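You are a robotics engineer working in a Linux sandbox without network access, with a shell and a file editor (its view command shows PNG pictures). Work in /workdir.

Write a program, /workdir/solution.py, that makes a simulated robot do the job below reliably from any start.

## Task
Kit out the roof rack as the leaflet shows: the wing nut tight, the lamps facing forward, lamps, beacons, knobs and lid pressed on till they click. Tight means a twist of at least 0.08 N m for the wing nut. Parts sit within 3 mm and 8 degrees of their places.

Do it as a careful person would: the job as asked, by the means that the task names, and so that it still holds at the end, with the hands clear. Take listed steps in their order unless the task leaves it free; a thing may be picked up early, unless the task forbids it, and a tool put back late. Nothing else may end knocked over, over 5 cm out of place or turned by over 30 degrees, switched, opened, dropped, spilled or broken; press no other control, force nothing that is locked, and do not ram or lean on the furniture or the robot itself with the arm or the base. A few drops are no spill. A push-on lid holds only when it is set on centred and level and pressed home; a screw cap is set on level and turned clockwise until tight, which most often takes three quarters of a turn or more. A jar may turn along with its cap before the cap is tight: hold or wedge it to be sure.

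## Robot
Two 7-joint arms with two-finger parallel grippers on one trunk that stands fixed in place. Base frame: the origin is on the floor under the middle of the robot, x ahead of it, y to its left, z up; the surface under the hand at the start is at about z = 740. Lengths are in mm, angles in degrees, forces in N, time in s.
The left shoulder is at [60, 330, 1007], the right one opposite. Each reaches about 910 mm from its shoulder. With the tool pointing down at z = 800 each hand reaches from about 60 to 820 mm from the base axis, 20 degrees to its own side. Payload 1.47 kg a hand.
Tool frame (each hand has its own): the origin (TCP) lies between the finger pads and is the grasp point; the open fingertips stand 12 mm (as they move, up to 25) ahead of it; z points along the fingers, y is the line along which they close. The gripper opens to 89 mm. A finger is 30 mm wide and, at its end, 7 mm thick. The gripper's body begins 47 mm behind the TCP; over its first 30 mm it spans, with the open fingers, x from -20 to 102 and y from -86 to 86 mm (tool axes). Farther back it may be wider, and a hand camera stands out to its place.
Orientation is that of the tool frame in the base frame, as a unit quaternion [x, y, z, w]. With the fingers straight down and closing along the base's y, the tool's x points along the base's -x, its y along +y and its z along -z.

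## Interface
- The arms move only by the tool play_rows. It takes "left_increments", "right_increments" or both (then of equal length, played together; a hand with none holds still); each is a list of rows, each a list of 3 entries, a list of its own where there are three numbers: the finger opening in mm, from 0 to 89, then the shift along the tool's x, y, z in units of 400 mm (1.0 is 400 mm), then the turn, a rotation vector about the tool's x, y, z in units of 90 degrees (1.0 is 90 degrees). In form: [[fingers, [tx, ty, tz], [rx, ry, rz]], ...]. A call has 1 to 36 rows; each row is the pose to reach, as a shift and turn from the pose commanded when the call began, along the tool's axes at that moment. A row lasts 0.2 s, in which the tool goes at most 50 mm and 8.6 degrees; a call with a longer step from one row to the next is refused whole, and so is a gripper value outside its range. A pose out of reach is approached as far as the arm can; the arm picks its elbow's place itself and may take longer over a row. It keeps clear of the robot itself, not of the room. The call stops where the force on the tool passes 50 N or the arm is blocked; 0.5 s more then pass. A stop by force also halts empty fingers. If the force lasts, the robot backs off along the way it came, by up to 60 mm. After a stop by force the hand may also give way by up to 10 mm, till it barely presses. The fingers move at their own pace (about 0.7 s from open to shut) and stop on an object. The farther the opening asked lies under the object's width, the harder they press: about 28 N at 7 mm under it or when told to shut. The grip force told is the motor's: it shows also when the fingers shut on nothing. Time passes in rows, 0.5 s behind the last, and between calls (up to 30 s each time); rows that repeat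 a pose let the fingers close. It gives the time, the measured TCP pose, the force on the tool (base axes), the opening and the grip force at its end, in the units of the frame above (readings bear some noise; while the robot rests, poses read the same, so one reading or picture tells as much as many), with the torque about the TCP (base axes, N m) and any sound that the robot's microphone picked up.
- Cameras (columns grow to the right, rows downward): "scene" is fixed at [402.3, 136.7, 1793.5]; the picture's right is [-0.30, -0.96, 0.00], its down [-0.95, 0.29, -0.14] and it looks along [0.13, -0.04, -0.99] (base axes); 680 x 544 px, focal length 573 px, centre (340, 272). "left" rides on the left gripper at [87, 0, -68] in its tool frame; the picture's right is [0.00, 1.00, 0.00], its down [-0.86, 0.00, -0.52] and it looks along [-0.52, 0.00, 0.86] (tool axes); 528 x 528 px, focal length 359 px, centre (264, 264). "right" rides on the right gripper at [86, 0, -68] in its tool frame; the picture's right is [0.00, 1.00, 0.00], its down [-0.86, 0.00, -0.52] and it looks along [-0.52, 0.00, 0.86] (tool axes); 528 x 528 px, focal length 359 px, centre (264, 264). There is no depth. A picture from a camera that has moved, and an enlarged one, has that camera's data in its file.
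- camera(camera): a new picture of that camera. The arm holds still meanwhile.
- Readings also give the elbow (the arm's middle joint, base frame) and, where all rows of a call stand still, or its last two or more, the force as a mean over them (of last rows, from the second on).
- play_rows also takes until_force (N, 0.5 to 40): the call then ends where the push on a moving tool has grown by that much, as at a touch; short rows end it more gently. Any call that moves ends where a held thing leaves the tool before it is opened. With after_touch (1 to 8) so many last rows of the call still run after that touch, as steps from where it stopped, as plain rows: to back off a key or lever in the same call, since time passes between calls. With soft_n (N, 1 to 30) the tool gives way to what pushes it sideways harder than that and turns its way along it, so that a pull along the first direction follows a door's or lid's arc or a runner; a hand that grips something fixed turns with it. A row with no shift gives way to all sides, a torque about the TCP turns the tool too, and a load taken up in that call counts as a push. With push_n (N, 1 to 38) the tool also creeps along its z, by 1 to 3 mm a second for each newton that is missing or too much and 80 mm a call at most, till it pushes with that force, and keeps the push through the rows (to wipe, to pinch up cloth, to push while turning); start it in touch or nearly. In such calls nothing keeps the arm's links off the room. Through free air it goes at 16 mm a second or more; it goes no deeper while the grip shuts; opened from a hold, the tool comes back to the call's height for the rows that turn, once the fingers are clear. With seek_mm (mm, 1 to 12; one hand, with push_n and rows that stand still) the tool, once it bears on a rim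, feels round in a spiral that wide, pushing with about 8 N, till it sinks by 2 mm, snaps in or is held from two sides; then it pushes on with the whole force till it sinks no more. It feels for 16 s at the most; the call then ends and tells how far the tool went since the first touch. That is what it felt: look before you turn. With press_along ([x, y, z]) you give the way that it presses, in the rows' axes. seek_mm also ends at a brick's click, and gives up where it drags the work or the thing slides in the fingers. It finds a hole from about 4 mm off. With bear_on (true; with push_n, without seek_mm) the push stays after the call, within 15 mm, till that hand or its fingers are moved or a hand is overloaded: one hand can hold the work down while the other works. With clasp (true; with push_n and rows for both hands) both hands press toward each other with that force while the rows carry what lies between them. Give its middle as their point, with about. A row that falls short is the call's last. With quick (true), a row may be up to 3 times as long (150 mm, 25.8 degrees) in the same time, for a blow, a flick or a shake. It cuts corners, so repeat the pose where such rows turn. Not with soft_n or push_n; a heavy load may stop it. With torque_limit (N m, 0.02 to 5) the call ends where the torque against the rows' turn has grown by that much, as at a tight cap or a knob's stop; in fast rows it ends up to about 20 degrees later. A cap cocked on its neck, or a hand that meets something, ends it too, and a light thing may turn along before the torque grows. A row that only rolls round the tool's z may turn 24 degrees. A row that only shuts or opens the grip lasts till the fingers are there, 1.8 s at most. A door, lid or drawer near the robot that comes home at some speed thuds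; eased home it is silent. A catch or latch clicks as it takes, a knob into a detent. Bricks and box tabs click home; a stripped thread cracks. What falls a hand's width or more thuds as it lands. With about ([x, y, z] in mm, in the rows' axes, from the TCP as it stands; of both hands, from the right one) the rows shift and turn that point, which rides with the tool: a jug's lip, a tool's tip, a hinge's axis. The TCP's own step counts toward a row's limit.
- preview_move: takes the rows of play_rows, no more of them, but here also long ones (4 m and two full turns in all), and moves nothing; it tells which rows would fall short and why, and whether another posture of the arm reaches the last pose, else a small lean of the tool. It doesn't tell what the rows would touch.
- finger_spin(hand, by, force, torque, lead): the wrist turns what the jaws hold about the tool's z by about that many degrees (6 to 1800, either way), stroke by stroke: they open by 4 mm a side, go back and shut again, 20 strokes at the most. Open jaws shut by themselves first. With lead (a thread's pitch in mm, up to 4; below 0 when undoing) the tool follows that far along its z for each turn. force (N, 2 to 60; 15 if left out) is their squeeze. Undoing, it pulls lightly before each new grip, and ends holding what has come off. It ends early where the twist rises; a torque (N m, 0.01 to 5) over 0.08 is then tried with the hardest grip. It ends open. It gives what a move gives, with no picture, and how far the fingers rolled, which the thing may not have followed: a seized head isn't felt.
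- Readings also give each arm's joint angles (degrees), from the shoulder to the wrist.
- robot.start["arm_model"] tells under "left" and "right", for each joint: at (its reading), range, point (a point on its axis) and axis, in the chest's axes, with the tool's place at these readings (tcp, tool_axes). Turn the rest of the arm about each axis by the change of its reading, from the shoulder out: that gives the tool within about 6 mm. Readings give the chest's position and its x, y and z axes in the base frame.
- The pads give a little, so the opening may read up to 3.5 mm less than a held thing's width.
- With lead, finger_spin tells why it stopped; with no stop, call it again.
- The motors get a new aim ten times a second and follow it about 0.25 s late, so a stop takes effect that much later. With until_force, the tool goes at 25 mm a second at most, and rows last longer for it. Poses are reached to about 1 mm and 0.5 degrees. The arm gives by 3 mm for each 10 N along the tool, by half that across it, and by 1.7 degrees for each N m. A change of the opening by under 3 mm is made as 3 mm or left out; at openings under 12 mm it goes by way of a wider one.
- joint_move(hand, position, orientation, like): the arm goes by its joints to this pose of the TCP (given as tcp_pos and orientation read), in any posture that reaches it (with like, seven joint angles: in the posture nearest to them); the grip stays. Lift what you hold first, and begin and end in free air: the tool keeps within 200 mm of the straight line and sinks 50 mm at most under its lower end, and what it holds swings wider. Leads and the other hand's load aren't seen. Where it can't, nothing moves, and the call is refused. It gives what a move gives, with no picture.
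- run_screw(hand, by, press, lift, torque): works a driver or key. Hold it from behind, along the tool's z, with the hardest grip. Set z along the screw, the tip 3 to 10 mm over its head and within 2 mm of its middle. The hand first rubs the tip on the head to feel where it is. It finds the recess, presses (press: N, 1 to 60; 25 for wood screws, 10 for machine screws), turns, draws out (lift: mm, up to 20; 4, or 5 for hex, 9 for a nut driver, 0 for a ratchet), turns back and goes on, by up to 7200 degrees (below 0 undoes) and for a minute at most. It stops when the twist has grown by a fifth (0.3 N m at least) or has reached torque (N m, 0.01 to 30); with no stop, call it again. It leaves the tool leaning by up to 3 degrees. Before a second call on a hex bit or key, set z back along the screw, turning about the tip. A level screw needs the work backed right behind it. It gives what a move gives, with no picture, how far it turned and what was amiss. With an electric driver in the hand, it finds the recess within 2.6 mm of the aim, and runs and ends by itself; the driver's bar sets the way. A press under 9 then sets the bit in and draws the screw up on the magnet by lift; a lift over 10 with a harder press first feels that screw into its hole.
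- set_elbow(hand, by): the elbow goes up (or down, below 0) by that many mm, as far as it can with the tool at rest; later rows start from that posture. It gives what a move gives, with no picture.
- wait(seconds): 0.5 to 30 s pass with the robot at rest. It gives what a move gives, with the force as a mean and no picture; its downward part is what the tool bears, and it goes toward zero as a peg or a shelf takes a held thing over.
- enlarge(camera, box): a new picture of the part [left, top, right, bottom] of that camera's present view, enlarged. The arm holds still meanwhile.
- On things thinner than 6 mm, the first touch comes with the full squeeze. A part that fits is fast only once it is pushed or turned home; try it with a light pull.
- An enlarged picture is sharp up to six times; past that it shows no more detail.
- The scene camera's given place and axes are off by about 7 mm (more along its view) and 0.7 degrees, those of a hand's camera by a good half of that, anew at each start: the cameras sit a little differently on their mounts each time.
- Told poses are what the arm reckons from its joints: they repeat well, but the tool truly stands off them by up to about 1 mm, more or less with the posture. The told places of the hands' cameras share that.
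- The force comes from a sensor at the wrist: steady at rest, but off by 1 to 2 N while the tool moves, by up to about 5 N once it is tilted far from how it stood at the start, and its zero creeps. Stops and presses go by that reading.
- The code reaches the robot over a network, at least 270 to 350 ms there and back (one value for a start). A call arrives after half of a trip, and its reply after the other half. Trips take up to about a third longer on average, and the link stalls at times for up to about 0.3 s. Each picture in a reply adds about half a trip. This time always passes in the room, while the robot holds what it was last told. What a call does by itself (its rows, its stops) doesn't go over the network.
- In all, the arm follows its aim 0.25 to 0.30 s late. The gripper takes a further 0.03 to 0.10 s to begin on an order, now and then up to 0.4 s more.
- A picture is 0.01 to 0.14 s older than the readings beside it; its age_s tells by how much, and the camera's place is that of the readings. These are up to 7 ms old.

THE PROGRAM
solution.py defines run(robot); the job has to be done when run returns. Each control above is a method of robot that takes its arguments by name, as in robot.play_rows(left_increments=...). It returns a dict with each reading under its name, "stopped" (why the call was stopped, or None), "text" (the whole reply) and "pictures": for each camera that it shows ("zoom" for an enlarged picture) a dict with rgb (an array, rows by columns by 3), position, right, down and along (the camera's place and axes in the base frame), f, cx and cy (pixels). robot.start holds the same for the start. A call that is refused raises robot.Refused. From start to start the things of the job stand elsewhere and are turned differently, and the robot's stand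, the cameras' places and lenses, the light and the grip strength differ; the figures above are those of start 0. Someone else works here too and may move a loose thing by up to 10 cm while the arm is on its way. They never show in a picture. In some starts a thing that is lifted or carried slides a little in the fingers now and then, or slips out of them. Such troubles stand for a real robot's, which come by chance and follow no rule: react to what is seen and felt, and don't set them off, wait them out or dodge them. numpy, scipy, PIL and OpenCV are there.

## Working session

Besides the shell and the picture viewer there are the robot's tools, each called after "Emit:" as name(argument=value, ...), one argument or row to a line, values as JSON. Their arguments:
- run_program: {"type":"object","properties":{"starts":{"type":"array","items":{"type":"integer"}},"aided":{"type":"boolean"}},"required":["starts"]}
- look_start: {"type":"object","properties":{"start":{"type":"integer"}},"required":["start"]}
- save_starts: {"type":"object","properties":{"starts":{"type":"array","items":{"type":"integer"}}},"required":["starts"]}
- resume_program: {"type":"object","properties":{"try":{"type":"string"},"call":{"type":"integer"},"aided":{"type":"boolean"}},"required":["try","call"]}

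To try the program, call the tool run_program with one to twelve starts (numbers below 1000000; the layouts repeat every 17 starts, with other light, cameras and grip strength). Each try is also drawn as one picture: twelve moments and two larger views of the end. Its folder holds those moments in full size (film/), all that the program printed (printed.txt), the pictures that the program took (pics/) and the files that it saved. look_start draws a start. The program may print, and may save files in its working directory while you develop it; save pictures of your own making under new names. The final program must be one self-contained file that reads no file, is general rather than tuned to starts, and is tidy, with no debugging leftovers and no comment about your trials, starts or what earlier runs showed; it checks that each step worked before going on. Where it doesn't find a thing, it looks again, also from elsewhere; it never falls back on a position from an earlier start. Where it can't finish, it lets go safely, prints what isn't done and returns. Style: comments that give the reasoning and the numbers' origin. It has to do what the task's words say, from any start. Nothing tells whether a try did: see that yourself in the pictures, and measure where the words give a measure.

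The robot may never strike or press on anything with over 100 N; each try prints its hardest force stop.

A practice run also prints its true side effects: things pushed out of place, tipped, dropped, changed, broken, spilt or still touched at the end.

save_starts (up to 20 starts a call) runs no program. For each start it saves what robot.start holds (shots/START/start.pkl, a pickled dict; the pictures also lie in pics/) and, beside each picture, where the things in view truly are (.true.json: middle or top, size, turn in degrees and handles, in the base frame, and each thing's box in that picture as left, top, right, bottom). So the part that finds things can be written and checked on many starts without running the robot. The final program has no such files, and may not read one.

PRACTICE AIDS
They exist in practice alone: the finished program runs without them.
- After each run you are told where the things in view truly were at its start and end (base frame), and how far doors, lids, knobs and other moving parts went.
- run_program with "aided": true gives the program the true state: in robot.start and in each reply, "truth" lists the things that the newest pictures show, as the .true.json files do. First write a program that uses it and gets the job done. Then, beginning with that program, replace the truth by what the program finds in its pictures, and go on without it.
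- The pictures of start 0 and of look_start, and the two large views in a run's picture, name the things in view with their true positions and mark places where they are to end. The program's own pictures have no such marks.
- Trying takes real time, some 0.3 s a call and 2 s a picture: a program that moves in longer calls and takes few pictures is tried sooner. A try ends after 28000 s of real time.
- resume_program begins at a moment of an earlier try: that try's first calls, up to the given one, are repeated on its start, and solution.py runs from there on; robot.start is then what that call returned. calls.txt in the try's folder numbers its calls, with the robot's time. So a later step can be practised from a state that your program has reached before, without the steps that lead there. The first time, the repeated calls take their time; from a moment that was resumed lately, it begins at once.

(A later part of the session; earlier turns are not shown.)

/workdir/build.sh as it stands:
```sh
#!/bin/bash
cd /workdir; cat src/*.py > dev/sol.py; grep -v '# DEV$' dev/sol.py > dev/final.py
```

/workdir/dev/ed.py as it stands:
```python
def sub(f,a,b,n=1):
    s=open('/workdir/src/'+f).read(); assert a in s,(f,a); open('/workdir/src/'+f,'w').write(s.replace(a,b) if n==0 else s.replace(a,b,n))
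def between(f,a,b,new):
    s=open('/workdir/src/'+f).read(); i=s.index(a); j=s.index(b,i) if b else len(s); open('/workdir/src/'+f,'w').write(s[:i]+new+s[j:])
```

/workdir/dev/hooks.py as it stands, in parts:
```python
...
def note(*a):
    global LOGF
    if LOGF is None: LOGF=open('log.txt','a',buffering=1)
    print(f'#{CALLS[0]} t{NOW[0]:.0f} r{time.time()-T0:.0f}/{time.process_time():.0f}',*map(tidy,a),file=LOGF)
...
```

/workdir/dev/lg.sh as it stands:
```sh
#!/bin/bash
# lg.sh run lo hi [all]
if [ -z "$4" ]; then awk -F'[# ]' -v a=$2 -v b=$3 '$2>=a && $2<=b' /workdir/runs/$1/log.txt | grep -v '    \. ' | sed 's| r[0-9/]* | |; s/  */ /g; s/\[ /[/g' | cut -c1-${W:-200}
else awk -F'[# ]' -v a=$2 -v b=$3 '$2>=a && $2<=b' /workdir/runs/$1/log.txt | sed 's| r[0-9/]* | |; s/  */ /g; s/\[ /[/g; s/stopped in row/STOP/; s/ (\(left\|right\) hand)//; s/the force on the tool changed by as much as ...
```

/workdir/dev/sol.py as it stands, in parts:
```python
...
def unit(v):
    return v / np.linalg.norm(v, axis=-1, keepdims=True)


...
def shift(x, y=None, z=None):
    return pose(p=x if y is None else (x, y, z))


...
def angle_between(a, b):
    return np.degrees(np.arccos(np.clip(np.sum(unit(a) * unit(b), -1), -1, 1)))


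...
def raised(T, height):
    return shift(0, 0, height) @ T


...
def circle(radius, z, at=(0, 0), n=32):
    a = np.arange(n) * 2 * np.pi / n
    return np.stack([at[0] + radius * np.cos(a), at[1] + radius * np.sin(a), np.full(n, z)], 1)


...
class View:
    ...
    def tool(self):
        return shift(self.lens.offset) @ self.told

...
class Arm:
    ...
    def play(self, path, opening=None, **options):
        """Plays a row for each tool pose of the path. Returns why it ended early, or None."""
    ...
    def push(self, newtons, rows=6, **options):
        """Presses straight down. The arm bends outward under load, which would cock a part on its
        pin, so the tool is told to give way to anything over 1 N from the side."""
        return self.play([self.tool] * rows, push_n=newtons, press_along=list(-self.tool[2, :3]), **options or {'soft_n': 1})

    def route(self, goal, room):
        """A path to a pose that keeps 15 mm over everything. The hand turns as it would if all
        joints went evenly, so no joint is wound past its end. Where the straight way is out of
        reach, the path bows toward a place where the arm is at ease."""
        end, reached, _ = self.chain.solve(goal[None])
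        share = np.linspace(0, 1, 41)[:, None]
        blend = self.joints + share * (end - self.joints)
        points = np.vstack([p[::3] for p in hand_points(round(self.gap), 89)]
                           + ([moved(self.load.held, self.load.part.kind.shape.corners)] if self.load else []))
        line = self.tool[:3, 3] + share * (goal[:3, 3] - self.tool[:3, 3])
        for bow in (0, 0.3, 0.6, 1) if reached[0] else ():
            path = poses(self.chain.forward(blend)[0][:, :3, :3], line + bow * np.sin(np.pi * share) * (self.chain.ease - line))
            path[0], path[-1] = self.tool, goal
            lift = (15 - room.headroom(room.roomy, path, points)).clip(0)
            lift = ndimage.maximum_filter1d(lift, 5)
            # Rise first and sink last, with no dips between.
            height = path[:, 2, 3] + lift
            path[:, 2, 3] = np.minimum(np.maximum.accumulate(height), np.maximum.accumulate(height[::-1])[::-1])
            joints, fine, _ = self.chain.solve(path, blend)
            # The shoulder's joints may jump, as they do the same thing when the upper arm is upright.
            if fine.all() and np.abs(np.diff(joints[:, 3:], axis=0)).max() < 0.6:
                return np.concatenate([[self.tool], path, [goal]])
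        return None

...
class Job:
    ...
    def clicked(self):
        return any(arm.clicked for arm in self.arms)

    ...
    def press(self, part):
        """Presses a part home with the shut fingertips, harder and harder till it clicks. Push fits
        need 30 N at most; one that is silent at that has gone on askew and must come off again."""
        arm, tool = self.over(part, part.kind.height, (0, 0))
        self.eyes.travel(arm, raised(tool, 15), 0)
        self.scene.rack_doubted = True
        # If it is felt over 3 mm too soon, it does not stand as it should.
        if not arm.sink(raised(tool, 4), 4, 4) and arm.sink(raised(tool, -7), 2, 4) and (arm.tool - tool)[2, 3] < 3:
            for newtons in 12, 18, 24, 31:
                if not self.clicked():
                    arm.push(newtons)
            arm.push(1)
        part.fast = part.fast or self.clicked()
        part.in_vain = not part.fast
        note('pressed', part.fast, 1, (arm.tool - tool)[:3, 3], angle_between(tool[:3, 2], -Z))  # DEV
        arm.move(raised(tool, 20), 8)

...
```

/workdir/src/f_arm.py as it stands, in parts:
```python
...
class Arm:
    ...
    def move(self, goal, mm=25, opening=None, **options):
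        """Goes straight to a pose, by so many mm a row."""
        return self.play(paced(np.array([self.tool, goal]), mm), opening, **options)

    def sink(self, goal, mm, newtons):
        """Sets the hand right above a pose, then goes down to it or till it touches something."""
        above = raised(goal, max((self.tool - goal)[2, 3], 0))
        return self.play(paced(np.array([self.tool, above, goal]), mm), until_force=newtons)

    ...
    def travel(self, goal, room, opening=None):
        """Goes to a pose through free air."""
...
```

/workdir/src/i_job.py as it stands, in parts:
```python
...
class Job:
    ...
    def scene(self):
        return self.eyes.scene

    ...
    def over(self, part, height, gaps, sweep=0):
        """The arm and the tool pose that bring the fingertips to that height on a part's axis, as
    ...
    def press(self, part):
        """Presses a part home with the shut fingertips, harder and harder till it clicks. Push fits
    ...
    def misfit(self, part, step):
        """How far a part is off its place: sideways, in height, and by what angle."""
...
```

```bash
cd /workdir; cat solution.py; ls runs | tail -8; W=200 dev/lg.sh 031_start123 395 425 a
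```

```text
exec(open('/workdir/dev/sol.py').read()); exec(open('/workdir/dev/hooks.py').read())
def run(robot):
    now=robot.start
    job=begin(robot,'/workdir/runs/028_start123/cp_392.pkl'); CALLS[0]=399
    arm=job.arms[1]; part,held=arm.load[:2]; arm.load=None; arm.opening=19; arm.read(now)
    grip=arm.tool.copy(); grip[:3,3]=[756.1,-80.3,820.5]; part.pose=level_pose(grip@held); part.step=STEPS[5]
    job.press(part); print('fast',part.fast)
    steps(job,[5,6])
027_start125
028_start119
028_start122
028_start123
028_start126
029_start123
030_start123
031_start123
#399 t906 . r [755.1 -80.9 834.4] tilt [19.7 0.2] gap 18.9 0.0 F [0.1 -0.4 -0.1] M [0.07, -0.01, 0.0] 
#400 t911 . r [755.5 -78.5 842.7] tilt [7.6 4.6] gap 0.0 18.7 F [0.3 -0.1 0.2] M [0.03, 0.03, -0.01] 
#401 t912 . r [755. -78.2 832. ] tilt [7.6 4.6] gap 0.0 18.8 F [0.2 -0.5 -0.2] M [0.09, 0.0, 0.0] 
#402 t914 . r [756.4 -79.6 826.8] tilt [7.7 4.7] gap 0.0 19.3 F [-0.3 -0.7 1.2] M [0.07, -0.03, -0.02] STOP 6: touch 
#403 t916 . r [756.9 -79.3 826. ] tilt [8.2 4.8] gap 0.0 18.9 F [-2.5 -1.5 11.8] M [-0.02, 0.07, -0.02] 
#404 t918 . r [756.9 -79.8 825.2] tilt [8.7 5.1] gap 0.0 19.4 F [-1.7 -0.9 17.7] M [0.02, 0.13, -0.03] 
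#405 t920 . r [756.3 -79.7 824.5] tilt [8.9 4.9] gap 0.0 19.1 F [0.7 -0.5 22.1] M [0.08, -0.02, -0.02] 
#406 t922 . r [756.1 -79.8 824.3] tilt [9.6 5.1] gap 0.0 18.9 F [-0.2 -0.5 29.7] M [0.09, 0.03, -0.02] 
#407 t924 . r [754.4 -80.7 825.6] tilt [7.8 4.7] gap 0.0 19.0 F [1.7 0.1 4.3] M [0.1, -0.02, -0.01] heard: snap
#407 t924 pressed True 1 [-0.97 -1.92 -1.77] 9.0
#408 t926 . r [753.5 -79. 843.7] tilt [7.6 4.6] gap 0.0 19.5 F [0.4 -0.1 0.1] M [0.03, 0.04, -0.02] 
#408 t926 === STEP 5 knob
#409 t929 . r [573.1 19.9 975.2] tilt [12.9 6.4] gap 88.3 0.0 F [0.8 -0.7 0. ] M [0.11, 0.09, 0.0] 
#411 t935 . r [627.9 -132.5 971.8] tilt [25.7 12.9] gap 88.3 0.1 F [0. -0.7 -0.4] M [0.13, -0.05, 0.02] 
#412 t935 rack again [-0.22 0.02 1.06 0.01 -0.08 -0.13] [0.76, 0.74, 0.73] 3419.67
#413 t940 . r [733.5 -94.3 878.4] tilt [13.7 4.7] gap 88.3 0.0 F [0.4 -0.9 0.2] M [0.14, 0.06, 0.01] 
#414 t940 glance 414 [-0.32 0.99 -0.44 0.31 0.09 0.01] 0.74 673.82
#416 t947 . r [730.8 -82.2 878.7] tilt [14. 5.] gap 88.3 0.0 F [0. -0.6 0.3] M [0.1, 0.0, 0.01] 
#417 t948 . r [730.6 -81.5 878.8] tilt [13.6 5.4] gap 88.3 0.0 F [0.2 0.2 0.2] M [-0.01, 0.03, -0.03] 
#418 t948 look knob [415, 418] [752.84 -80.4 795.53] tilt 0.0 yaw -179 c0.98 e0.86 ('ladder knob', [-0.2, 0.6, -0.5], 0, -130.0)
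#418 t948 home? knob [0.06 0.14 1.17 0. 0. 0.45]
#418 t948 === STEP 6 beacon
#419 t954 . r [816.1 -4.7 825.9] tilt [26.2 11.2] gap 88.3 0.1 F [0.2 -1. 0. ] M [0.13, 0.01, 0.04] 
#420 t954 glance 420 [-0.92 0.77 -0.23 -0.01 0.01 -0.03] 0.69 168.59
#422 t961 . r [270.8 -512.8 1044. ] tilt [0.5 0.5] gap 88.3 0.1 F [0.2 -0.4 -0.4] M [0.07, 0.02, -0.02] 
#423 t966 . l [814.8 42.2 825.9] tilt [26.6 -10.6] gap 88.8 0.0 F [0.8 0.9 0. ] M [-0.14, 0.11, -0.08] 
#424 t966 look beacon [421, 424] [850.46 19.71 746.95] tilt 92.0 yaw -97 c0.97 e0.89 ('beacon', [0.5, 0.7, -1.1], 93, -100.0)
#424 t966 home? beacon [70.81 -9.21 -34.97 89.92 -19.6 4.19]
#424 t966 cornered
#425 t976 . l [500.5 -131.9 842.1] tilt [10.2 -10.8] gap 88.8 0.1 F [0.1 0. 0.6] M [0.01, 0.02, 0.0] 
```

```bash
cd /workdir; python dev/summ.py 023 028; cat dev/lint.py; python dev/lint.py 2>&1 | tail -40
```

```text
023_start120 pre: 0whe:M(-0) 1nut:mM(5)T0.22 2lad:M(0) 3lad:M(11)(1) 4kno:M(2)P 5kno:M(7)(3)P 6bea:mM(3)P 7bea:<#369 UNWIND [ 127.>mM(5)(1)P 8coo:M(-0) 9lid:M(0)P 10ext:M(-0) 11bot:M(-0) 12can:M(-1) 13can:M(-1) 14can:M(-0) 15lam:mM(5)(2)P 16lam:mM(3)P 17lam:mM(2)P 18lam:mmM(2)P END19 t1640
023_start121 pre: 0whe:M<#60 gone knob [720>(-0) 1nut:mM(11)(10)(5)T0.14<#202 gone extinguis> 2lad:M(10)(1) 3lad:M(1) 4kno:M(2)P 5kno:M(8)(3)P 6bea:mM(6)(2)P 7bea:mM(7)(2)P 8coo:M(-0) 9lid:mM(1)P 10ext:M(7)(-1) 11bot:M(-0) 12can:M(-0) 13can:M(-1) 14can:M(-1) 15lam:mM(5)(0)P 16lam:mM(2)P 17lam:mmM(2)P 18lam:mmM(2)P END19 t1914
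023_start124 pre: 0whe:M(31)(19) 1nut:mmM(5)T0.21 2lad:M(10)(1) 3lad:M(1) 4kno:M(2)P 5kno:M(3)P 6bea:m55mM(1)P 7bea:mM(5)(0)C 8coo:M(-1) 9lid:M(1)P 10ext:M(-1) 11bot:M(-1) 12can:<#550 cornered><#550 free red can (>mM(-0) 13can:m<#625 wide [-0.16  0>M(-1)M(-0)M(2) 14can:M(-1) 15lam:m<#721 the lamp is no longer where it was>mM(6)(2)P 16lam:mM(2)P 17lam:mmM<#879 wide [ 2.03 -0>(6)(2)P 18lam:mM(2)P END19 t2096
023_start125 pre: 0whe:M(-1) 1nut:mmM(6)T0.14<#223 wide [ 6.04 -4><#223 the rack is no longer where it was><#229 rack 558.6 -56.8 -21.4><#231 gone gas bottl> 2lad:M(1) 3lad:M(1) 4kno:M(6)(1)P 5kno:M(2)P 6bea:mM(4)(1)P 7bea:mM(6)(1)P 8coo:M(-1) 9lid:M<#508 the lid slipped out of the fingers>P 10ext:m54mM(8)(5)(-1) 11bot:M(-1) 12can:M(-1) 13can:M(-1) 14can:M(-1) 15lam:mM(2)P<#738 UNWIND [-59.5> 16lam:mM(7)(7)(7)(11)(4)<#784 the lamp did not find its place>M(2)P 17lam:mmM(1)P 18lam:mM(6)(2)P END19 t2069
028_start119 pre: 0whe:M(-1) 1nut:m<#79 the wing nut is no longer where it was>mmM(5)T0.22 2lad:M(1) 3lad:M(1) 4kno:M(2)P 5kno:m59m<#351 wide [-0.2  -0>M(6)(7)(1)P 6bea:m<#402 wide [-0.19 -0>M(2)P 7bea:mM(4)(1)P 8coo:M(-1) 9lid:M(1)P 10ext:M(6)(-2) 11bot:M(-1) 12can:M(-0) 13can:M(5)(-1) 14can:M(5)(-1) 15lam:mmM(6)(1)P 16lam:mM(6)(3)P 17lam:mM(2)P 18lam:m47mM(6)(2)P 15lam: END19 t1913
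028_start122 pre: 0whe:M<#87 UNWIND [ 136.2>(-1) 1nut:<#109 cornered><#109 free wing nut>m57<#127 the wing nut did not come between the fi>m66<#142 the wing nut did not come between the fi><#149 cornered><#149 free wing nut>mM(5)T0.2 2lad:M(1) 3lad:M(1) 4kno:M(8)(3)P 5kno:M(7)(4)P 6bea:mM(5)(1)P 7bea:m<#461 UNWIND [ 118.7>mM(6)(1)C 8coo:M(-0) 9lid:mM(1)P 10ext:M(-1) 11bot:M(-1) 12can:M(-0) 13can:M(-1) 14can:mM(6)(2) 15lam:mmM(2)P 16lam:mM(6)(2)P 17lam:mM(6)(2)P 18lam:mmM(2)P END19 t2157
028_start123 pre: 0whe:M(39)(20)(-1) 1nut:<#84 cornered><#84 free wing nut><#93 cornered><#93 free wing nut><#102 cornered><#102 free wing nut>m53mM(6)T0.2 2lad:M(19)(-0) 3lad:mM(1) 4kno:M(6)(2)P 5kno:M(7)(7)(2)p#407P 6bea:<#436 cornered>m47mM(5)(1)P 7bea:<#512 cornered><#512 free beacon (2>mM(7)(7)(7)(8)(1)CM(1)p#600M<#615 wide [-2.57 -4>(1)p#628P 8coo:mM(-1) 9lid:M<#702 UNWIND [ 133.3>(1)P 10ext:mM(-1) 11bot:M(-1) 12can:M(-0) 13can:<#818 cornered><#818 free green can>mM(-1) 14can:M(-1) 15lam:m<#902 UNWIND [ 53.5><#905 the right arm did not get there: out of >m<#911 UNWIND [12.9 4><#914 the right arm did not get there: out of >m<#920 UNWIND [13.2 4><#923 the right arm did not get there: out of >m<#929 UNWIND [12.9 4><#932 the right arm did not get there: out of >m<#938 UNWIND [12.6 4><#941 the right arm did not get there: out of >m<#947 UNWIND [12.7 4><#950 the right arm did not get there: out of > 16lam:m<#956 UNWIND [12.7 4><#959 the right arm did not get there: out of >m<#965 UNWIND [13.5 4><#968 the right arm did not get there: out of >m<#974 UNWIND [12.5 4><#977 the right arm did not get there: out of >m<#983 UNWIND [13.1 4><#986 the right arm did not get there: out of >m<#992 UNWIND [13.5 4><#995 the right arm did not get there: out of >m<#1001 UNWIND [13.2 4><#1004 the right arm did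 not get there: out of > 17lam:m<#1010 UNWIND [13.2 4><#1013 the right arm did not get there: out of >m<#1019 UNWIND [13.4 4><#1022 the right arm did not get there: out of >m<#1028 UNWIND [13.2 4><#1031 the right arm did not get there: out of >m<#1037 UNWIND [13.4 4><#1040 the right arm did not get there: out of >m<#1046 UNWIND [13.2 4><#1049 the right arm did not get there: out of >m<#1055 UNWIND [13.6 4><#1058 the right arm did not get there: out of > 18lam:m<#1064 UNWIND [13.5 4><#1067 the right arm did not get there: out of >m<#1073 UNWIND [13.2 4><#1076 the right arm did not get there: out of >m<#1082 UNWIND [13.4 4><#1085 the right arm did not get there: out of >m<#1091 UNWIND [13.4 4><#1094 the right arm did not get there: out of >m<#1100 UNWIND [13.2 4><#1103 the right arm did not get there: out of >m<#1109 UNWIND [13.5 4><#1112 the right arm did not get there: out of > 15lam:m<#1124 UNWIND [ 23.7><#1127 the right arm did not get there: out of >m<#1133 UNWIND [13.6 4><#1136 the right arm did not get there: out of >m<#1142 UNWIND [13.1 4><#1145 the right arm did not get there: out of >m<#1151 UNWIND [13.4 4><#1154 the right arm did not get there: out of >m<#1160 UNWIND [13.4 4><#1163 the right arm did not get there: out of >m<#1169 UNWIND [13.3 4><#1172 the right arm did not get there: out of > 16lam:m<#1178 UNWIND [12.6 4><#1181 the right arm did not get there: out of >m<#1187 UNWIND [12.3 4><#1190 the right arm did not get there: out of >m<#1196 UNWIND [13.3 4><#1199 the right arm did not get there: out of >m<#1205 UNWIND [13.1 4><#1208 the right arm did not get there: out of >m<#1214 UNWIND [13.2 4><#1217 the right arm did not get there: out of >m<#1223 UNWIND [13.1 4><#1226 the right arm did not get there: out of > 17lam:m<#1232 UNWIND [12.7 4><#1235 the right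 arm did not get there: out of >m<#1241 UNWIND [13.2 4><#1244 the right arm did not get there: out of >m<#1250 UNWIND [13.4 4><#1253 the right arm did not get there: out of >m<#1259 UNWIND [12.9 4><#1262 the right arm did not get there: out of >m<#1268 UNWIND [12.5 4><#1271 the right arm did not get there: out of >m<#1277 UNWIND [13.4 4><#1280 the right arm did not get there: out of > 18lam:m<#1286 UNWIND [12.6 4><#1289 the right arm did not get there: out of >m<#1295 UNWIND [13.3 4><#1298 the right arm did not get there: out of >m<#1304 UNWIND [12.4 4><#1307 the right arm did not get there: out of >m<#1313 UNWIND [13.5 4><#1316 the right arm did not get there: out of >m<#1322 UNWIND [12.6 4><#1325 the right arm did not get there: out of >m<#1331 UNWIND [13.1 4><#1334 the right arm did not get there: out of > 15lam:m<#1346 UNWIND [ 24.2><#1349 the right arm did not get there: out of >m<#1355 UNWIND [ 14.><#1358 the right arm did not get there: out of >m<#1364 UNWIND [13.3 4><#1367 the right arm did not get there: out of >m<#1373 UNWIND [13.2 4><#1376 the right arm did not get there: out of >m<#1382 UNWIND [13.6 4><#1385 the right arm did not get there: out of >m<#1391 UNWIND [13.4 4><#1394 the right arm did not get there: out of > 16lam:m<#1400 UNWIND [13.3 4><#1403 the right arm did not get there: out of >m<#1409 UNWIND [13.6 4><#1412 the right arm did not get there: out of >m<#1418 UNWIND [12.8 4><#1421 the right arm did not get there: out of >m<#1427 UNWIND [13.6 4><#1430 the right arm did not get there: out of >m<#1436 UNWIND [13.2 4><#1439 the right arm did not get there: out of >m<#1445 UNWIND [13.4 4><#1448 the right arm did not get there: out of > 17lam:m<#1454 UNWIND [12.6 4><#1457 the right arm did not get there: out of >m<#1463 UNWIND [12.9 4><#1466 the right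 arm did not get there: out of >m<#1472 UNWIND [13.4 4><#1475 the right arm did not get there: out of >m<#1481 UNWIND [13.1 4><#1484 the right arm did not get there: out of >m<#1490 UNWIND [12.9 4><#1493 the right arm did not get there: out of >m<#1499 UNWIND [12.6 4><#1502 the right arm did not get there: out of > 18lam:m<#1508 UNWIND [13.2 4><#1511 the right arm did not get there: out of >m<#1517 UNWIND [13.1 4><#1520 the right arm did not get there: out of >m<#1526 UNWIND [13.2 4><#1529 the right arm did not get there: out of >m<#1535 UNWIND [13.5 4><#1538 the right arm did not get there: out of >m<#1544 UNWIND [13.4 4><#1547 the right arm did not get there: out of >m<#1553 UNWIND [13.4 4><#1556 the right arm did not get there: out of > END15 t3478
028_start126 pre: 0whe:M(-2) 1nut:mM(6)T0.21 2lad:M(1) 3lad:M(1) 4kno:M(2)P 5kno:M(2)P 6bea:mmM(2)P 7bea:mM(1)P 8coo:mM(0) 9lid:M(1)P<#508 UNWIND [ 158.> 10ext:M(-1) 11bot:M(-1) 12can:M(5)(-1) 13can:M(-1) 14can:M(-0) 15lam:mmM(6)(2)P 16lam:mm<#741 UNWIND [-77.8>M(6)(3)P 17lam:mmM(2)P 18lam:mM(6)(2)P END19 t2028
import ast,sys,builtins,symtable
src=open('/workdir/dev/final.py').read(); top=symtable.symtable(src,'f','exec'); G={s.get_name() for s in top.get_symbols() if s.is_assigned() or s.is_imported() or s.is_namespace()}
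used=set()
def walk(t):
    for s in t.get_symbols():
        n=s.get_name()
        if s.is_referenced() and (s.is_global() or t is top):
            used.add(n)
            if n not in G and not hasattr(builtins,n): print('undefined',t.get_name(),n)
        if t.get_type()=='function' and s.is_local() and not s.is_referenced() and n not in('_','self') and not any(n in [x.get_name() for x in c.get_symbols()] for c in t.get_children()): print('unused',t.get_name(),n)
    for c in t.get_children(): walk(c)
walk(top); print('unused globals',G-used-{'run'})
import re
for m in set(re.findall(r'def (\w+)',src))|set(re.findall(r'self\.(\w+)',src)):
    if len(re.findall(r'\b'+m+r'\b',src))<2: print('once',m)
for i,l in enumerate(src.split('\n')):
    if l!=l.rstrip() or len(l)>135: print('line',i+1,len(l))
unused genexpr .0
unused outline_matches place
unused outline_matches step
unused genexpr .0
unused genexpr .0
unused genexpr .0
unused headroom relief
unused genexpr .0
unused genexpr .0
unused genexpr .0
unused genexpr .0
unused genexpr .0
unused resting corners
unused setting_down spots
unused setting_down later
unused genexpr .0
unused genexpr .0
unused genexpr .0
unused genexpr .0
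unused genexpr .0
unused __init__ robot
unused sweep R
unused sweep away
unused sweep_table side
unused go_and_see distance
unused go_and_see away
unused feel_height rack
unused look_at_rack found
unused look_at_rack sought
unused genexpr .0
unused genexpr .0
unused make_room spot
unused genexpr .0
unused genexpr .0
unused do_all doubtful
unused genexpr .0
unused globals {'jerry_can'}
once force
line 1135 149
line 1445 138
```

```bash
cd /workdir; cat > /tmp/e.py <<'EOF'
import sys; sys.path.insert(0,'/workdir/dev')
from ed import *
sub('f_arm','''    def route(self, goal, room):''','''    def rock(self, newtons):
        """Keeps pressing while the tool goes round a small circle, which passes through the place
        where a cocked part stands straight. That is less than the arm gives under 10 N."""
        path = [shift(offset) @ self.tool for offset in circle(1.3, 0, n=16)] + [self.tool] * 2
        return self.play(path, push_n=newtons, press_along=list(-self.tool[2, :3]))

    def route(self, goal, room):''')
sub('i_job','''            for newtons in 12, 18, 24, 31:
                if not self.clicked():
                    arm.push(newtons)
''','''            for way, newtons in (arm.push, 12), (arm.push, 18), (arm.push, 24), (arm.rock, 22), (arm.push, 31), (arm.rock, 30):
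                if not self.clicked():
                    way(newtons)
''')
EOF
cat dev/ed.py; python /tmp/e.py; ./build.sh; sed -i 's/    steps(job,\[5,6\])//' solution.py; cat solution.py; grep -n "def rock" -A6 dev/sol.py
```

```text
def sub(f,a,b,n=1):
    s=open('/workdir/src/'+f).read(); assert a in s,(f,a); open('/workdir/src/'+f,'w').write(s.replace(a,b) if n==0 else s.replace(a,b,n))
def between(f,a,b,new):
    s=open('/workdir/src/'+f).read(); i=s.index(a); j=s.index(b,i) if b else len(s); open('/workdir/src/'+f,'w').write(s[:i]+new+s[j:])
exec(open('/workdir/dev/sol.py').read()); exec(open('/workdir/dev/hooks.py').read())
def run(robot):
    now=robot.start
    job=begin(robot,'/workdir/runs/028_start123/cp_392.pkl'); CALLS[0]=399
    arm=job.arms[1]; part,held=arm.load[:2]; arm.load=None; arm.opening=19; arm.read(now)
    grip=arm.tool.copy(); grip[:3,3]=[756.1,-80.3,820.5]; part.pose=level_pose(grip@held); part.step=STEPS[5]
    job.press(part); print('fast',part.fast)
Traceback (most recent call last):
  File "/tmp/e.py", line 3, in <module>
    sub('f_arm','''    def route(self, goal, room):''','''    def rock(self, newtons):
    ~~~^^^^^^^^^^^^^^^^^^^^^^^^^^^^^^^^^^^^^^^^^^^^^^^^^^^^^^^^^^^^^^^^^^^^^^^^^^^^^^^
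  File "/workdir/dev/ed.py", line 2, in sub
    s=open('/workdir/src/'+f).read(); assert a in s,(f,a); open('/workdir/src/'+f,'w').write(s.replace(a,b) if n==0 else s.replace(a,b,n))
      ~~~~^^^^^^^^^^^^^^^^^^^
FileNotFoundError: [Errno 2] No such file or directory: '/workdir/src/f_arm'
```

```bash
cd /workdir; sed -i "s/'f_arm'/'f_arm.py'/; s/'i_job'/'i_job.py'/" /tmp/e.py; python /tmp/e.py; ./build.sh; grep -n "def rock" -A6 dev/sol.py
```

```text
1324:    def rock(self, newtons):
1325-        """Keeps pressing while the tool goes round a small circle, which passes through the place
1326-        where a cocked part stands straight. That is less than the arm gives under 10 N."""
1327-        path = [shift(offset) @ self.tool for offset in circle(1.3, 0, n=16)] + [self.tool] * 2
1328-        return self.play(path, push_n=newtons, press_along=list(-self.tool[2, :3]))
1329-
1330-    def route(self, goal, room):
```

Emit:
resume_program(
  try="028_start123",
  call=399,
  aided=true,
)

```text
start 123: the program ran to its end; ended at 935 s after 11 calls; force stops 0; side effects: none; picture: runs/032_start123/film.png
truly, at the start (base frame, mm): model jerry can middle [500.0, -205.0, 772.0], turned -153.0 degrees; model jerry can middle [853.0, -76.0, 757.0], turned 157.0 degrees; model jerry can middle [731.0, -147.0, 772.0], turned 78.0 degrees; model cooler middle [482.0, 39.0, 760.0], turned 156.0 degrees; model gas bottle middle [693.0, -304.0, 772.0], turned -166.0 degrees; model fire extinguisher middle [877.0, -286.0, 763.0], turned 62.0 degrees; spare wheel middle [767.0, 284.0, 762.0], turned 16.0 degrees; sand ladder middle [597.0, 245.0, 762.0], turned -90.0 degrees; sand ladder middle [597.0, 183.0, 762.0], turned -90.0 degrees; cooler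 lid middle [595.0, -272.0, 755.0], turned -157.0 degrees; wing nut middle [829.0, 192.0, 749.0], turned -85.0 degrees; ladder knob middle [525.0, 293.0, 746.0], turned -65.0 degrees; ladder knob middle [744.0, 90.0, 755.0], turned 109.0 degrees; beacon middle [850.0, 19.0, 748.0], turned -100.0 degrees; beacon middle [509.0, -154.0, 757.0], turned -54.0 degrees; spot lamp middle [622.0, -364.0, 748.0], turned 123.0 degrees
truly, at the end (base frame, mm): model jerry can middle [853.0, -76.0, 757.0], turned 157.0 degrees; model jerry can middle [731.0, -147.0, 772.0], turned 78.0 degrees; model cooler middle [482.0, 39.0, 760.0], turned 156.0 degrees; model gas bottle middle [693.0, -304.0, 772.0], turned -166.0 degrees; model fire extinguisher middle [877.0, -286.0, 763.0], turned 62.0 degrees; spare wheel middle [721.0, -2.0, 784.0], turned -89.0 degrees; sand ladder middle [716.0, -81.0, 786.0], turned 90.0 degrees; sand ladder middle [717.0, -80.0, 780.0], turned -90.0 degrees; cooler lid middle [595.0, -272.0, 755.0], turned -157.0 degrees; wing nut middle [721.0, -2.0, 807.0], turned 0.0 degrees; ladder knob middle [753.0, -81.0, 796.0], turned -130.0 degrees; ladder knob middle [681.0, -81.0, 796.0], turned 97.0 degrees; beacon middle [850.0, 19.0, 748.0], turned -100.0 degrees; spot lamp middle [622.0, -364.0, 748.0], turned 123.0 degrees; spot lamp middle [700.0, -199.0, 757.0], turned 86.0 degrees; spot lamp middle [481.0, -78.0, 748.0], turned -156.0 degrees
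fast True
```

```bash
cd /workdir; W=200 dev/lg.sh 032_start123 395 425 a
```

```text
#399 t906 . r [755.1 -80.9 834.4] tilt [19.7 0.2] gap 18.9 0.0 F [0.1 -0.4 -0.1] M [0.07, -0.01, 0.0] 
#400 t911 . r [755.7 -78.3 843.4] tilt [7.8 4.6] gap 0.0 18.7 F [0.4 -0.2 0.1] M [0.04, 0.03, -0.02] 
#401 t912 . r [754.8 -79. 831. ] tilt [7.6 4.7] gap 0.0 18.8 F [0. -0.2 0. ] M [0.04, -0.01, -0.02] 
#402 t914 . r [756.5 -78.3 826.8] tilt [7.8 4.1] gap 0.0 19.3 F [-0.4 -0.4 0.9] M [0.05, -0.06, -0.02] STOP 6: touch 
#403 t916 . r [756.9 -78.1 825.9] tilt [8.3 4.3] gap 0.0 18.9 F [-1.7 -0.3 10.1] M [0.02, -0.03, -0.03] 
#404 t918 . r [756.7 -78.2 825.4] tilt [8.8 4.5] gap 0.0 19.0 F [-2. -0.9 17.2] M [0.05, 0.01, -0.03] 
#405 t920 . r [756.4 -78.4 824.9] tilt [9.4 4.6] gap 0.0 19.1 F [0.8 -0.8 22.3] M [0.06, -0.02, -0.01] 
#406 t925 . r [756.4 -78.5 824.4] tilt [8.9 4.7] gap 0.0 19.1 F [-0.3 -0.6 21.6] M [0.02, 0.01, -0.02] 
#407 t927 . r [756.2 -78.5 824.2] tilt [9.6 5. ] gap 0.0 19.7 F [0. -0.2 29.7] M [0.04, -0.02, -0.03] 
#408 t932 . r [756.2 -78.5 824.2] tilt [9.6 5. ] gap 0.0 19.5 F [-0.3 -0.5 29.9] M [0.06, -0.04, -0.02] 
#409 t934 . r [754.9 -79.3 825.7] tilt [8.5 4.5] gap 0.0 19.3 F [2.3 1. 4. ] M [0.07, -0.06, -0.03] heard: snap
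#409 t934 pressed True 1 [-0.47 -0.52 -1.67] 9.0
#410 t935 . r [753.3 -79. 843.3] tilt [7.4 4.2] gap 0.0 19.3 F [-0.1 -0.7 -0.2] M [0.12, -0.03, 0.0] 
```

```bash
cd /workdir; cat > /tmp/e.py <<'EOF'
import sys; sys.path.insert(0,'/workdir/dev')
from ed import *
between('f_arm.py','    def rock(self','    def route(self','')
between('i_job.py','    def press(self','    def misfit(self','''    def press(self, part):
        """Presses a part home with the shut fingertips, harder and harder till it clicks. Push fits
        need 30 N at most; one that is silent at that has gone on askew and must come off again."""
        arm, tool = self.over(part, part.kind.height, (0, 0))
        self.eyes.travel(arm, raised(tool, 15), 0)
        self.scene.rack_doubted = True
        # An edge has to bear within a millimetre of the axis, and an outstretched arm sinks outward
        # by about that much. So a leaning hand aims short first, and then tries to either side.
        away = unit((tool[:3, 3] - arm.chain.shoulder) * [1, 1, 0])
        for short in (1.2, 0, 2.4) if angle_between(tool[:3, 2], -Z) > 5 else (0, 1.5):
            aim = shift(-short * away) @ tool
            # If it is felt over 3 mm too soon, it does not stand as it should.
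            felt = not arm.sink(raised(aim, 4), 4, 4) and arm.sink(raised(aim, -7), 2, 4) and (arm.tool - aim)[2, 3] < 3
            if felt:
                for newtons in 12, 18, 24, 31:
                    if not self.clicked():
                        arm.push(newtons)
                arm.push(1)
            note('pressed', self.clicked(), short, (arm.tool - tool)[:3, 3], angle_between(tool[:3, 2], -Z))  # DEV
            arm.move(raised(tool, 20), 8)
            if self.clicked() or not felt:
                break
        part.fast = part.fast or self.clicked()
        part.in_vain = not part.fast

''')
EOF
python /tmp/e.py; ./build.sh; grep -h pressed runs/023*/log.txt runs/028*/log.txt | awk '{print $4,$5,$NF}' | sort | uniq -c
```

```text
      2 pressed False 14.0
      1 pressed False 9.0
     62 pressed True 0.0
      1 pressed True 14.0
      1 pressed True 19.0
      2 pressed True 9.0
```

Emit:
resume_program(
  try="028_start123",
  call=399,
  aided=true,
)

```text
start 123: the program ran to its end; ended at 926 s after 9 calls; force stops 0; side effects: none; picture: runs/033_start123/film.png
truly, at the start (base frame, mm): model jerry can middle [500.0, -205.0, 772.0], turned -153.0 degrees; model jerry can middle [853.0, -76.0, 757.0], turned 157.0 degrees; model jerry can middle [731.0, -147.0, 772.0], turned 78.0 degrees; model cooler middle [482.0, 39.0, 760.0], turned 156.0 degrees; model gas bottle middle [693.0, -304.0, 772.0], turned -166.0 degrees; model fire extinguisher middle [877.0, -286.0, 763.0], turned 62.0 degrees; spare wheel middle [767.0, 284.0, 762.0], turned 16.0 degrees; sand ladder middle [597.0, 245.0, 762.0], turned -90.0 degrees; sand ladder middle [597.0, 183.0, 762.0], turned -90.0 degrees; cooler lid middle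 [595.0, -272.0, 755.0], turned -157.0 degrees; wing nut middle [829.0, 192.0, 749.0], turned -85.0 degrees; ladder knob middle [525.0, 293.0, 746.0], turned -65.0 degrees; ladder knob middle [744.0, 90.0, 755.0], turned 109.0 degrees; beacon middle [850.0, 19.0, 748.0], turned -100.0 degrees; beacon middle [509.0, -154.0, 757.0], turned -54.0 degrees; spot lamp middle [622.0, -364.0, 748.0], turned 123.0 degrees
truly, at the end (base frame, mm): model jerry can middle [853.0, -76.0, 757.0], turned 157.0 degrees; model jerry can middle [731.0, -147.0, 772.0], turned 78.0 degrees; model cooler middle [482.0, 39.0, 760.0], turned 156.0 degrees; model gas bottle middle [693.0, -304.0, 772.0], turned -166.0 degrees; model fire extinguisher middle [877.0, -286.0, 763.0], turned 62.0 degrees; spare wheel middle [721.0, -2.0, 784.0], turned -89.0 degrees; sand ladder middle [716.0, -81.0, 786.0], turned 90.0 degrees; sand ladder middle [717.0, -80.0, 780.0], turned -90.0 degrees; cooler lid middle [595.0, -272.0, 755.0], turned -157.0 degrees; wing nut middle [721.0, -2.0, 807.0], turned 0.0 degrees; ladder knob middle [753.0, -81.0, 796.0], turned -130.0 degrees; ladder knob middle [681.0, -81.0, 796.0], turned 97.0 degrees; beacon middle [850.0, 19.0, 748.0], turned -100.0 degrees; spot lamp middle [622.0, -364.0, 748.0], turned 123.0 degrees; spot lamp middle [700.0, -199.0, 757.0], turned 86.0 degrees; spot lamp middle [481.0, -78.0, 748.0], turned -156.0 degrees
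fast True
```

```bash
cd /workdir; W=200 dev/lg.sh 033_start123 395 435 a
```

```text
#399 t906 . r [755.1 -80.9 834.4] tilt [19.7 0.2] gap 18.9 0.0 F [0.1 -0.4 -0.1] M [0.07, -0.01, 0.0] 
#400 t911 . r [755.7 -78.5 843.1] tilt [7.6 4.6] gap 0.0 18.7 F [0.2 -0.2 0. ] M [0.04, 0.0, -0.03] 
#401 t912 . r [753.8 -78.9 831. ] tilt [7.6 4.6] gap 0.0 18.8 F [0.2 -0.5 0. ] M [0.07, 0.01, -0.02] 
#402 t914 . r [755. -79.3 826.9] tilt [7.6 4.6] gap 0.0 19.3 F [-0.2 -0.6 0.9] M [0.08, 0.02, -0.01] STOP 6: touch 
#403 t916 . r [755.7 -79.4 825.9] tilt [8.3 4.8] gap 0.0 19.6 F [-1.6 -0.6 11.7] M [0.07, 0.08, -0.02] 
#404 t918 . r [755.4 -79.4 825. ] tilt [8.8 5. ] gap 0.0 18.9 F [-1.2 -0.9 17.6] M [0.06, 0.08, -0.01] 
#405 t920 . r [754.9 -79.5 824.6] tilt [9.4 5.1] gap 0.0 19.1 F [0.6 0.1 23.4] M [0.06, -0.02, -0.03] 
#406 t922 . r [754.7 -79.6 824.4] tilt [9.9 5.3] gap 0.0 19.2 F [-0.6 -1.2 30.5] M [0.12, 0.02, -0.02] 
#407 t925 . r [752.6 -80.7 825.6] tilt [8.3 5. ] gap 0.0 19.5 F [0.4 0.4 3.9] M [0.1, 0.02, -0.02] heard: snap
#407 t925 pressed True 1.2 [-2.77 -1.92 -1.77] 9.0
#408 t926 . r [754.2 -79. 843.1] tilt [7.4 4.3] gap 0.0 19.5 F [0.5 -0.4 -0.2] M [0.08, 0.05, -0.02] 
```

```bash
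cd /workdir; for f in runs/023*/log.txt runs/028*/log.txt; do grep -B9 -E "pressed (True|False) .* (9|14|19)\.0$" $f | grep -E "    \. |pressed" | sed 's| r[0-9/]* | |; s/  */ /g; s/\[ /[/g; s/stopped in row.*asked/touch/' | cut -c1-150 | grep -vE "gap (8|1)[0-9]" | sed "s|^|$(basename $(dirname $f)) |"; done
```

```text
028_start119 #469 t968 . l [734.6 1.3 816.4] tilt [13.3 -7.9] gap 20.0 0.2 F [0. -1.1 0.6] M [0.17, 0.01, 0.04] 
028_start119 #470 t970 . l [734.2 1.8 838.6] tilt [12.7 -7.9] gap 20.0 0.2 F [-0.1 -0.8 0.6] M [0.13, -0.01, 0.03] 
028_start119 #471 t975 . l [733.4 2.3 846. ] tilt [8.2 -3.6] gap 0.0 22.0 F [-0.2 -0.9 0.2] M [0.14, -0.05, 0.04] 
028_start119 #472 t977 . l [733.3 3.1 834.2] tilt [8.1 -4. ] gap 0.0 22.1 F [0.1 -0.8 0.5] M [0.13, 0.0, 0.03] 
028_start119 #473 t979 . l [733.7 3.2 831.3] tilt [8.2 -4.2] gap 0.0 22.0 F [-0.4 -1. 1.2] M [0.13, -0.02, 0.03] touch 
028_start119 #474 t981 . l [735. 2.4 830.3] tilt [8.6 -3.9] gap 0.0 22.2 F [-0.6 -0.6 11.3] M [0.13, 0.01, 0.02] 
028_start119 #475 t983 . l [734.1 2.5 829.4] tilt [8.7 -4.2] gap 0.0 21.7 F [-2.3 1. 17.2] M [0.14, 0.04, 0.01] heard: snap
028_start119 #476 t985 . l [732.3 3.7 829.9] tilt [7.8 -3.9] gap 0.0 21.5 F [-0.1 -1.1 2.5] M [0.15, -0.01, 0.03] 
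028_start119 #476 t985 pressed True 1 [-0.9 0.58 -0.47] 9.0
028_start123 #400 t911 . r [756.7 -82.3 842.4] tilt [8.3 3.3] gap 0.0 19.4 F [0.3 -0.1 0. ] M [0.04, 0.03, -0.02] 
028_start123 #401 t912 . r [755.1 -82.5 831.5] tilt [8.5 2.8] gap 0.0 19.5 F [0.2 -0.2 -0.2] M [0.05, 0.0, -0.01] 
028_start123 #402 t914 . r [756.7 -81.7 826.9] tilt [8.3 3.3] gap 0.0 19.4 F [-0.4 -0.5 1.5] M [0.07, -0.02, -0.02] touch 
028_start123 #403 t916 . r [757.4 -81.7 825.7] tilt [8.8 3.4] gap 0.0 19.4 F [-2. -0.8 11.7] M [0.07, 0.04, -0.02] 
028_start123 #404 t918 . r [757.1 -81.8 825.2] tilt [9.3 3.6] gap 0.0 18.7 F [-1.2 -1.1 17.4] M [0.09, 0.03, -0.01] 
028_start123 #405 t920 . r [756.8 -81.8 824.5] tilt [9.4 3.7] gap 0.0 18.8 F [0.2 -0.3 24.5] M [0.12, 0.01, -0.02] 
028_start123 #406 t923 . r [757.6 -82. 825.5] tilt [9.5 4.5] gap 0.0 19.6 F [-1. -1. 3.6] M [0.16, 0.07, 0.0] stopped in row 6 (right hand): the arm was blocked (h
028_start123 #407 t925 . r [757.5 -82. 825.6] tilt [9.5 4.5] gap 0.0 19.0 F [0.4 -0.3 0.5] M [0.09, 0.02, -0.01] stops so far: 1
028_start123 #407 t925 pressed False 1 [1.5 0.47 -1.56] 9.0
028_start123 #415 t943 . r [755.4 -83. 843.2] tilt [8.5 3. ] gap 0.0 19.4 F [-0.5 -0.2 0.6] M [0.04, -0.08, -0.02] stops so far: 1
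028_start123 #416 t944 . r [756.3 -82.4 841.4] tilt [8.2 3. ] gap 0.0 19.7 F [-0.2 -0.1 0.3] M [0.02, -0.04, -0.03] stops so far: 1
028_start123 #417 t946 . r [755.8 -82.8 830.8] tilt [8.7 3.2] gap 0.0 19.8 F [0.4 0.1 0.1] M [0.0, 0.04, -0.02] stops so far: 1
028_start123 #418 t948 . r [758.3 -82.3 825.6] tilt [8.2 3. ] gap 0.0 19.4 F [0.4 -0.5 1.1] M [0.08, 0.01, -0.01] touch stops so far: 1
028_start123 #419 t950 . r [758. -82.4 825. ] tilt [8.4 3.3] gap 0.0 19.5 F [-2.1 -1.7 11.8] M [0.04, 0.13, -0.02] stops so far: 1
028_start123 #420 t952 . r [757.9 -82.5 824.8] tilt [8.7 3.5] gap 0.0 19.0 F [-1.7 -1. 17.6] M [0.09, 0.11, -0.02] stops so far: 1
028_start123 #421 t954 . r [757.8 -82.7 824.5] tilt [8.8 4.1] gap 0.0 18.9 F [-0.8 -1.3 25. ] M [0.11, 0.02, -0.02] stops so far: 1
028_start123 #422 t957 . r [758.3 -82.5 825.5] tilt [9.2 4.6] gap 0.0 19.5 F [-1.1 -0.9 3.4] M [0.05, 0.04, -0.01] stopped in row 6 (right hand): the arm was block
028_start123 #423 t959 . r [758.3 -82.6 825.6] tilt [9.2 4.4] gap 0.0 19.7 F [0.2 -0.4 0.7] M [0.08, -0.02, -0.02] stops so far: 2
028_start123 #423 t959 pressed True 2 [1.93 -0.15 -1.15] 9.0
028_start123 #492 t1112 . l [781.6 38.7 845.5] tilt [18.9 -5. ] gap 20.0 0.0 F [0.4 0.1 0.5] M [-0.03, 0.07, 0.0] stops so far: 2
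028_start123 #493 t1116 . l [781.4 44.1 845.6] tilt [17. -7.] gap 0.0 19.3 F [0.6 0.2 0.7] M [-0.03, 0.1, 0.0] stops so far: 2
028_start123 #494 t1117 . l [781.5 43.5 835.4] tilt [17.4 -6.9] gap 0.0 19.3 F [0.6 0.3 0.9] M [-0.05, 0.11, -0.01] stops so far: 2
028_start123 #495 t1120 . l [781.8 42.7 831.1] tilt [17.9 -7.1] gap 0.0 19.4 F [0.9 -0.1 2.1] M [-0.04, 0.08, -0.01] touch stops so far: 2
028_start123 #496 t1122 . l [783.9 41.6 829.9] tilt [18.1 -7.5] gap 0.0 19.1 F [1.2 -0.5 10.6] M [-0.1, 0.03, 0.0] stops so far: 2
028_start123 #497 t1124 . l [784.7 42. 829.4] tilt [18.5 -7.7] gap 0.0 19.0 F [0. 0.6 17.6] M [-0.1, 0.09, 0.0] stops so far: 2
028_start123 #498 t1126 . l [784.8 42.3 829.1] tilt [19. -7.9] gap 0.0 19.4 F [-0.1 0.7 24.8] M [-0.14, 0.1, -0.01] stops so far: 2
028_start123 #499 t1128 . l [787.8 43.1 826.7] tilt [19.7 -8.8] gap 0.0 19.3 F [0.9 0.3 1.2] M [-0.02, 0.16, -0.02] stopped in row 6 (left hand): the arm was block
028_start123 #500 t1130 . l [787.9 42.7 825.7] tilt [19.8 -8.9] gap 0.0 19.2 F [0.6 0.2 0.7] M [-0.04, 0.1, -0.01] stops so far: 3
028_start123 #500 t1130 pressed True 1 [6.49 -0.61 -5.69] 19.0
028_start123 #592 t1332 . r [781.7 -93.7 843.8] tilt [16. 0.] gap 20.0 0.2 F [0.1 -0.7 0.2] M [0.11, -0.01, 0.0] stops so far: 3
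028_start123 #593 t1336 . r [783.9 -98.8 845.2] tilt [13.1 4.8] gap 0.0 19.3 F [0.4 -0.3 0.5] M [0.05, 0.06, 0.0] stops so far: 3
028_start123 #594 t1338 . r [783. -97.4 834.7] tilt [13.2 4.2] gap 0.0 19.2 F [0.4 -0.4 0.8] M [0.07, 0.08, -0.01] stops so far: 3
028_start123 #595 t1340 . r [783.4 -99. 830. ] tilt [13.2 4.2] gap 0.0 19.2 F [0.4 -0.3 1.3] M [0.04, 0.09, -0.01] touch stops so far: 3
028_start123 #596 t1342 . r [783.5 -98.9 829.6] tilt [13.7 4.5] gap 0.0 19.6 F [-1.3 -1.7 10.6] M [0.11, 0.19, 0.03] stops so far: 3
028_start123 #597 t1344 . r [783.5 -98.9 829.3] tilt [13.9 5.1] gap 0.0 19.3 F [0.6 -0.4 16.5] M [0.14, 0.05, -0.02] stops so far: 3
028_start123 #598 t1346 . r [783.4 -99.2 828.9] tilt [14.3 5.8] gap 0.0 19.1 F [0.8 -0.9 24.8] M [0.2, 0.07, 0.0] stops so far: 3
028_start123 #599 t1349 . r [784.2 -99.5 829.4] tilt [14.6 7. ] gap 0.0 18.7 F [-1.1 -0.9 3.1] M [0.05, 0.11, 0.0] stopped in row 6 (right hand): the arm was block
028_start123 #600 t1351 . r [783.7 -99.5 829.5] tilt [14.6 6.9] gap 0.0 19.2 F [0. -0.1 0.6] M [0.03, 0.05, -0.01] stops so far: 4
028_start123 #600 t1351 pressed False 1 [0.44 -1.28 -1.22] 14.0
028_start123 #620 t1388 . r [781.4 -92.5 844. ] tilt [17.6 4.8] gap 20.0 0.1 F [0.6 -0.4 -0.1] M [0.06, 0.07, -0.01] stops so far: 4
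028_start123 #621 t1392 . r [782. -98.7 845.2] tilt [13.2 4.3] gap 0.0 19.4 F [0.1 -0.2 0.4] M [0.03, 0.03, -0.01] stops so far: 4
028_start123 #622 t1394 . r [781.8 -97.7 834.9] tilt [13.2 4.5] gap 0.0 19.6 F [0.4 0. 0.1] M [0.01, 0.05, -0.02] stops so far: 4
028_start123 #623 t1396 . r [782.2 -98.8 830.1] tilt [13.2 4.5] gap 0.0 19.8 F [-0.6 0. 1.2] M [-0.02, -0.02, -0.02] touch stops so far: 4
028_start123 #624 t1398 . r [782.6 -98.8 829.6] tilt [13.3 4.9] gap 0.0 19.6 F [-0.3 -0.2 10.6] M [0.12, 0.07, -0.01] stops so far: 4
028_start123 #625 t1400 . r [782.7 -98.7 829.5] tilt [13.6 5.4] gap 0.0 19.6 F [0.3 -0.3 16.5] M [0.12, 0.07, -0.01] stops so far: 4
028_start123 #626 t1402 . r [782.6 -99. 829.1] tilt [14. 6.1] gap 0.0 18.7 F [0.5 -0.4 24.6] M [0.12, 0.1, -0.01] stops so far: 4
028_start123 #627 t1404 . r [783.3 -99.5 829.6] tilt [14. 7.2] gap 0.0 19.3 F [-1.5 -0.5 3.7] M [0.03, 0.14, 0.0] stopped in row 6 (right hand): the arm was blocke
028_start123 #628 t1407 . r [783.4 -99.4 829.6] tilt [14. 7.1] gap 0.0 19.3 F [0.2 -0.4 1. ] M [0.08, 0.02, 0.0] stops so far: 5
028_start123 #628 t1407 pressed False 1 [1.48 -0.92 -1.07] 14.0
028_start123 #635 t1426 . r [782.6 -98.3 844.9] tilt [13. 4.3] gap 0.0 19.3 F [-0.1 -0.4 0.2] M [0.05, -0.04, -0.01] stops so far: 5
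028_start123 #636 t1427 . r [782.3 -97.3 834.4] tilt [13.1 4.1] gap 0.0 19.5 F [0.3 -0.2 0.6] M [0.03, 0.05, -0.01] stops so far: 5
028_start123 #637 t1429 . r [782.9 -98.5 830.2] tilt [13.4 4.8] gap 0.0 18.6 F [0.3 -0.3 0.4] M [0.02, 0.07, -0.01] touch stops so far: 5
028_start123 #638 t1431 . r [783.1 -98.2 829.7] tilt [13.8 4.8] gap 0.0 18.6 F [-0.4 -0.2 11.1] M [0.07, 0.09, 0.0] stops so far: 5
028_start123 #639 t1433 . r [783. -98.2 829.5] tilt [14.2 5.3] gap 0.0 19.3 F [-0.6 -0.8 17.6] M [0.15, 0.1, 0.0] stops so far: 5
028_start123 #640 t1435 . r [782.9 -98.7 829.2] tilt [14.4 6.4] gap 0.0 18.9 F [0.8 -0.8 24.6] M [0.19, 0.11, 0.0] stops so far: 5
028_start123 #641 t1438 . r [783.6 -98.8 829.7] tilt [14.6 7.4] gap 0.0 19.1 F [-0.3 -0.6 3.1] M [0.08, 0.03, 0.0] stopped in row 6 (right hand): the arm was block
028_start123 #642 t1440 . r [783.3 -98.9 830.6] tilt [14.6 7.1] gap 0.0 19.1 F [0.7 -0.2 0.1] M [0.03, 0.11, -0.01] stops so far: 6
028_start123 #642 t1440 pressed True 2 [0.79 -0.68 0.35] 14.0
```

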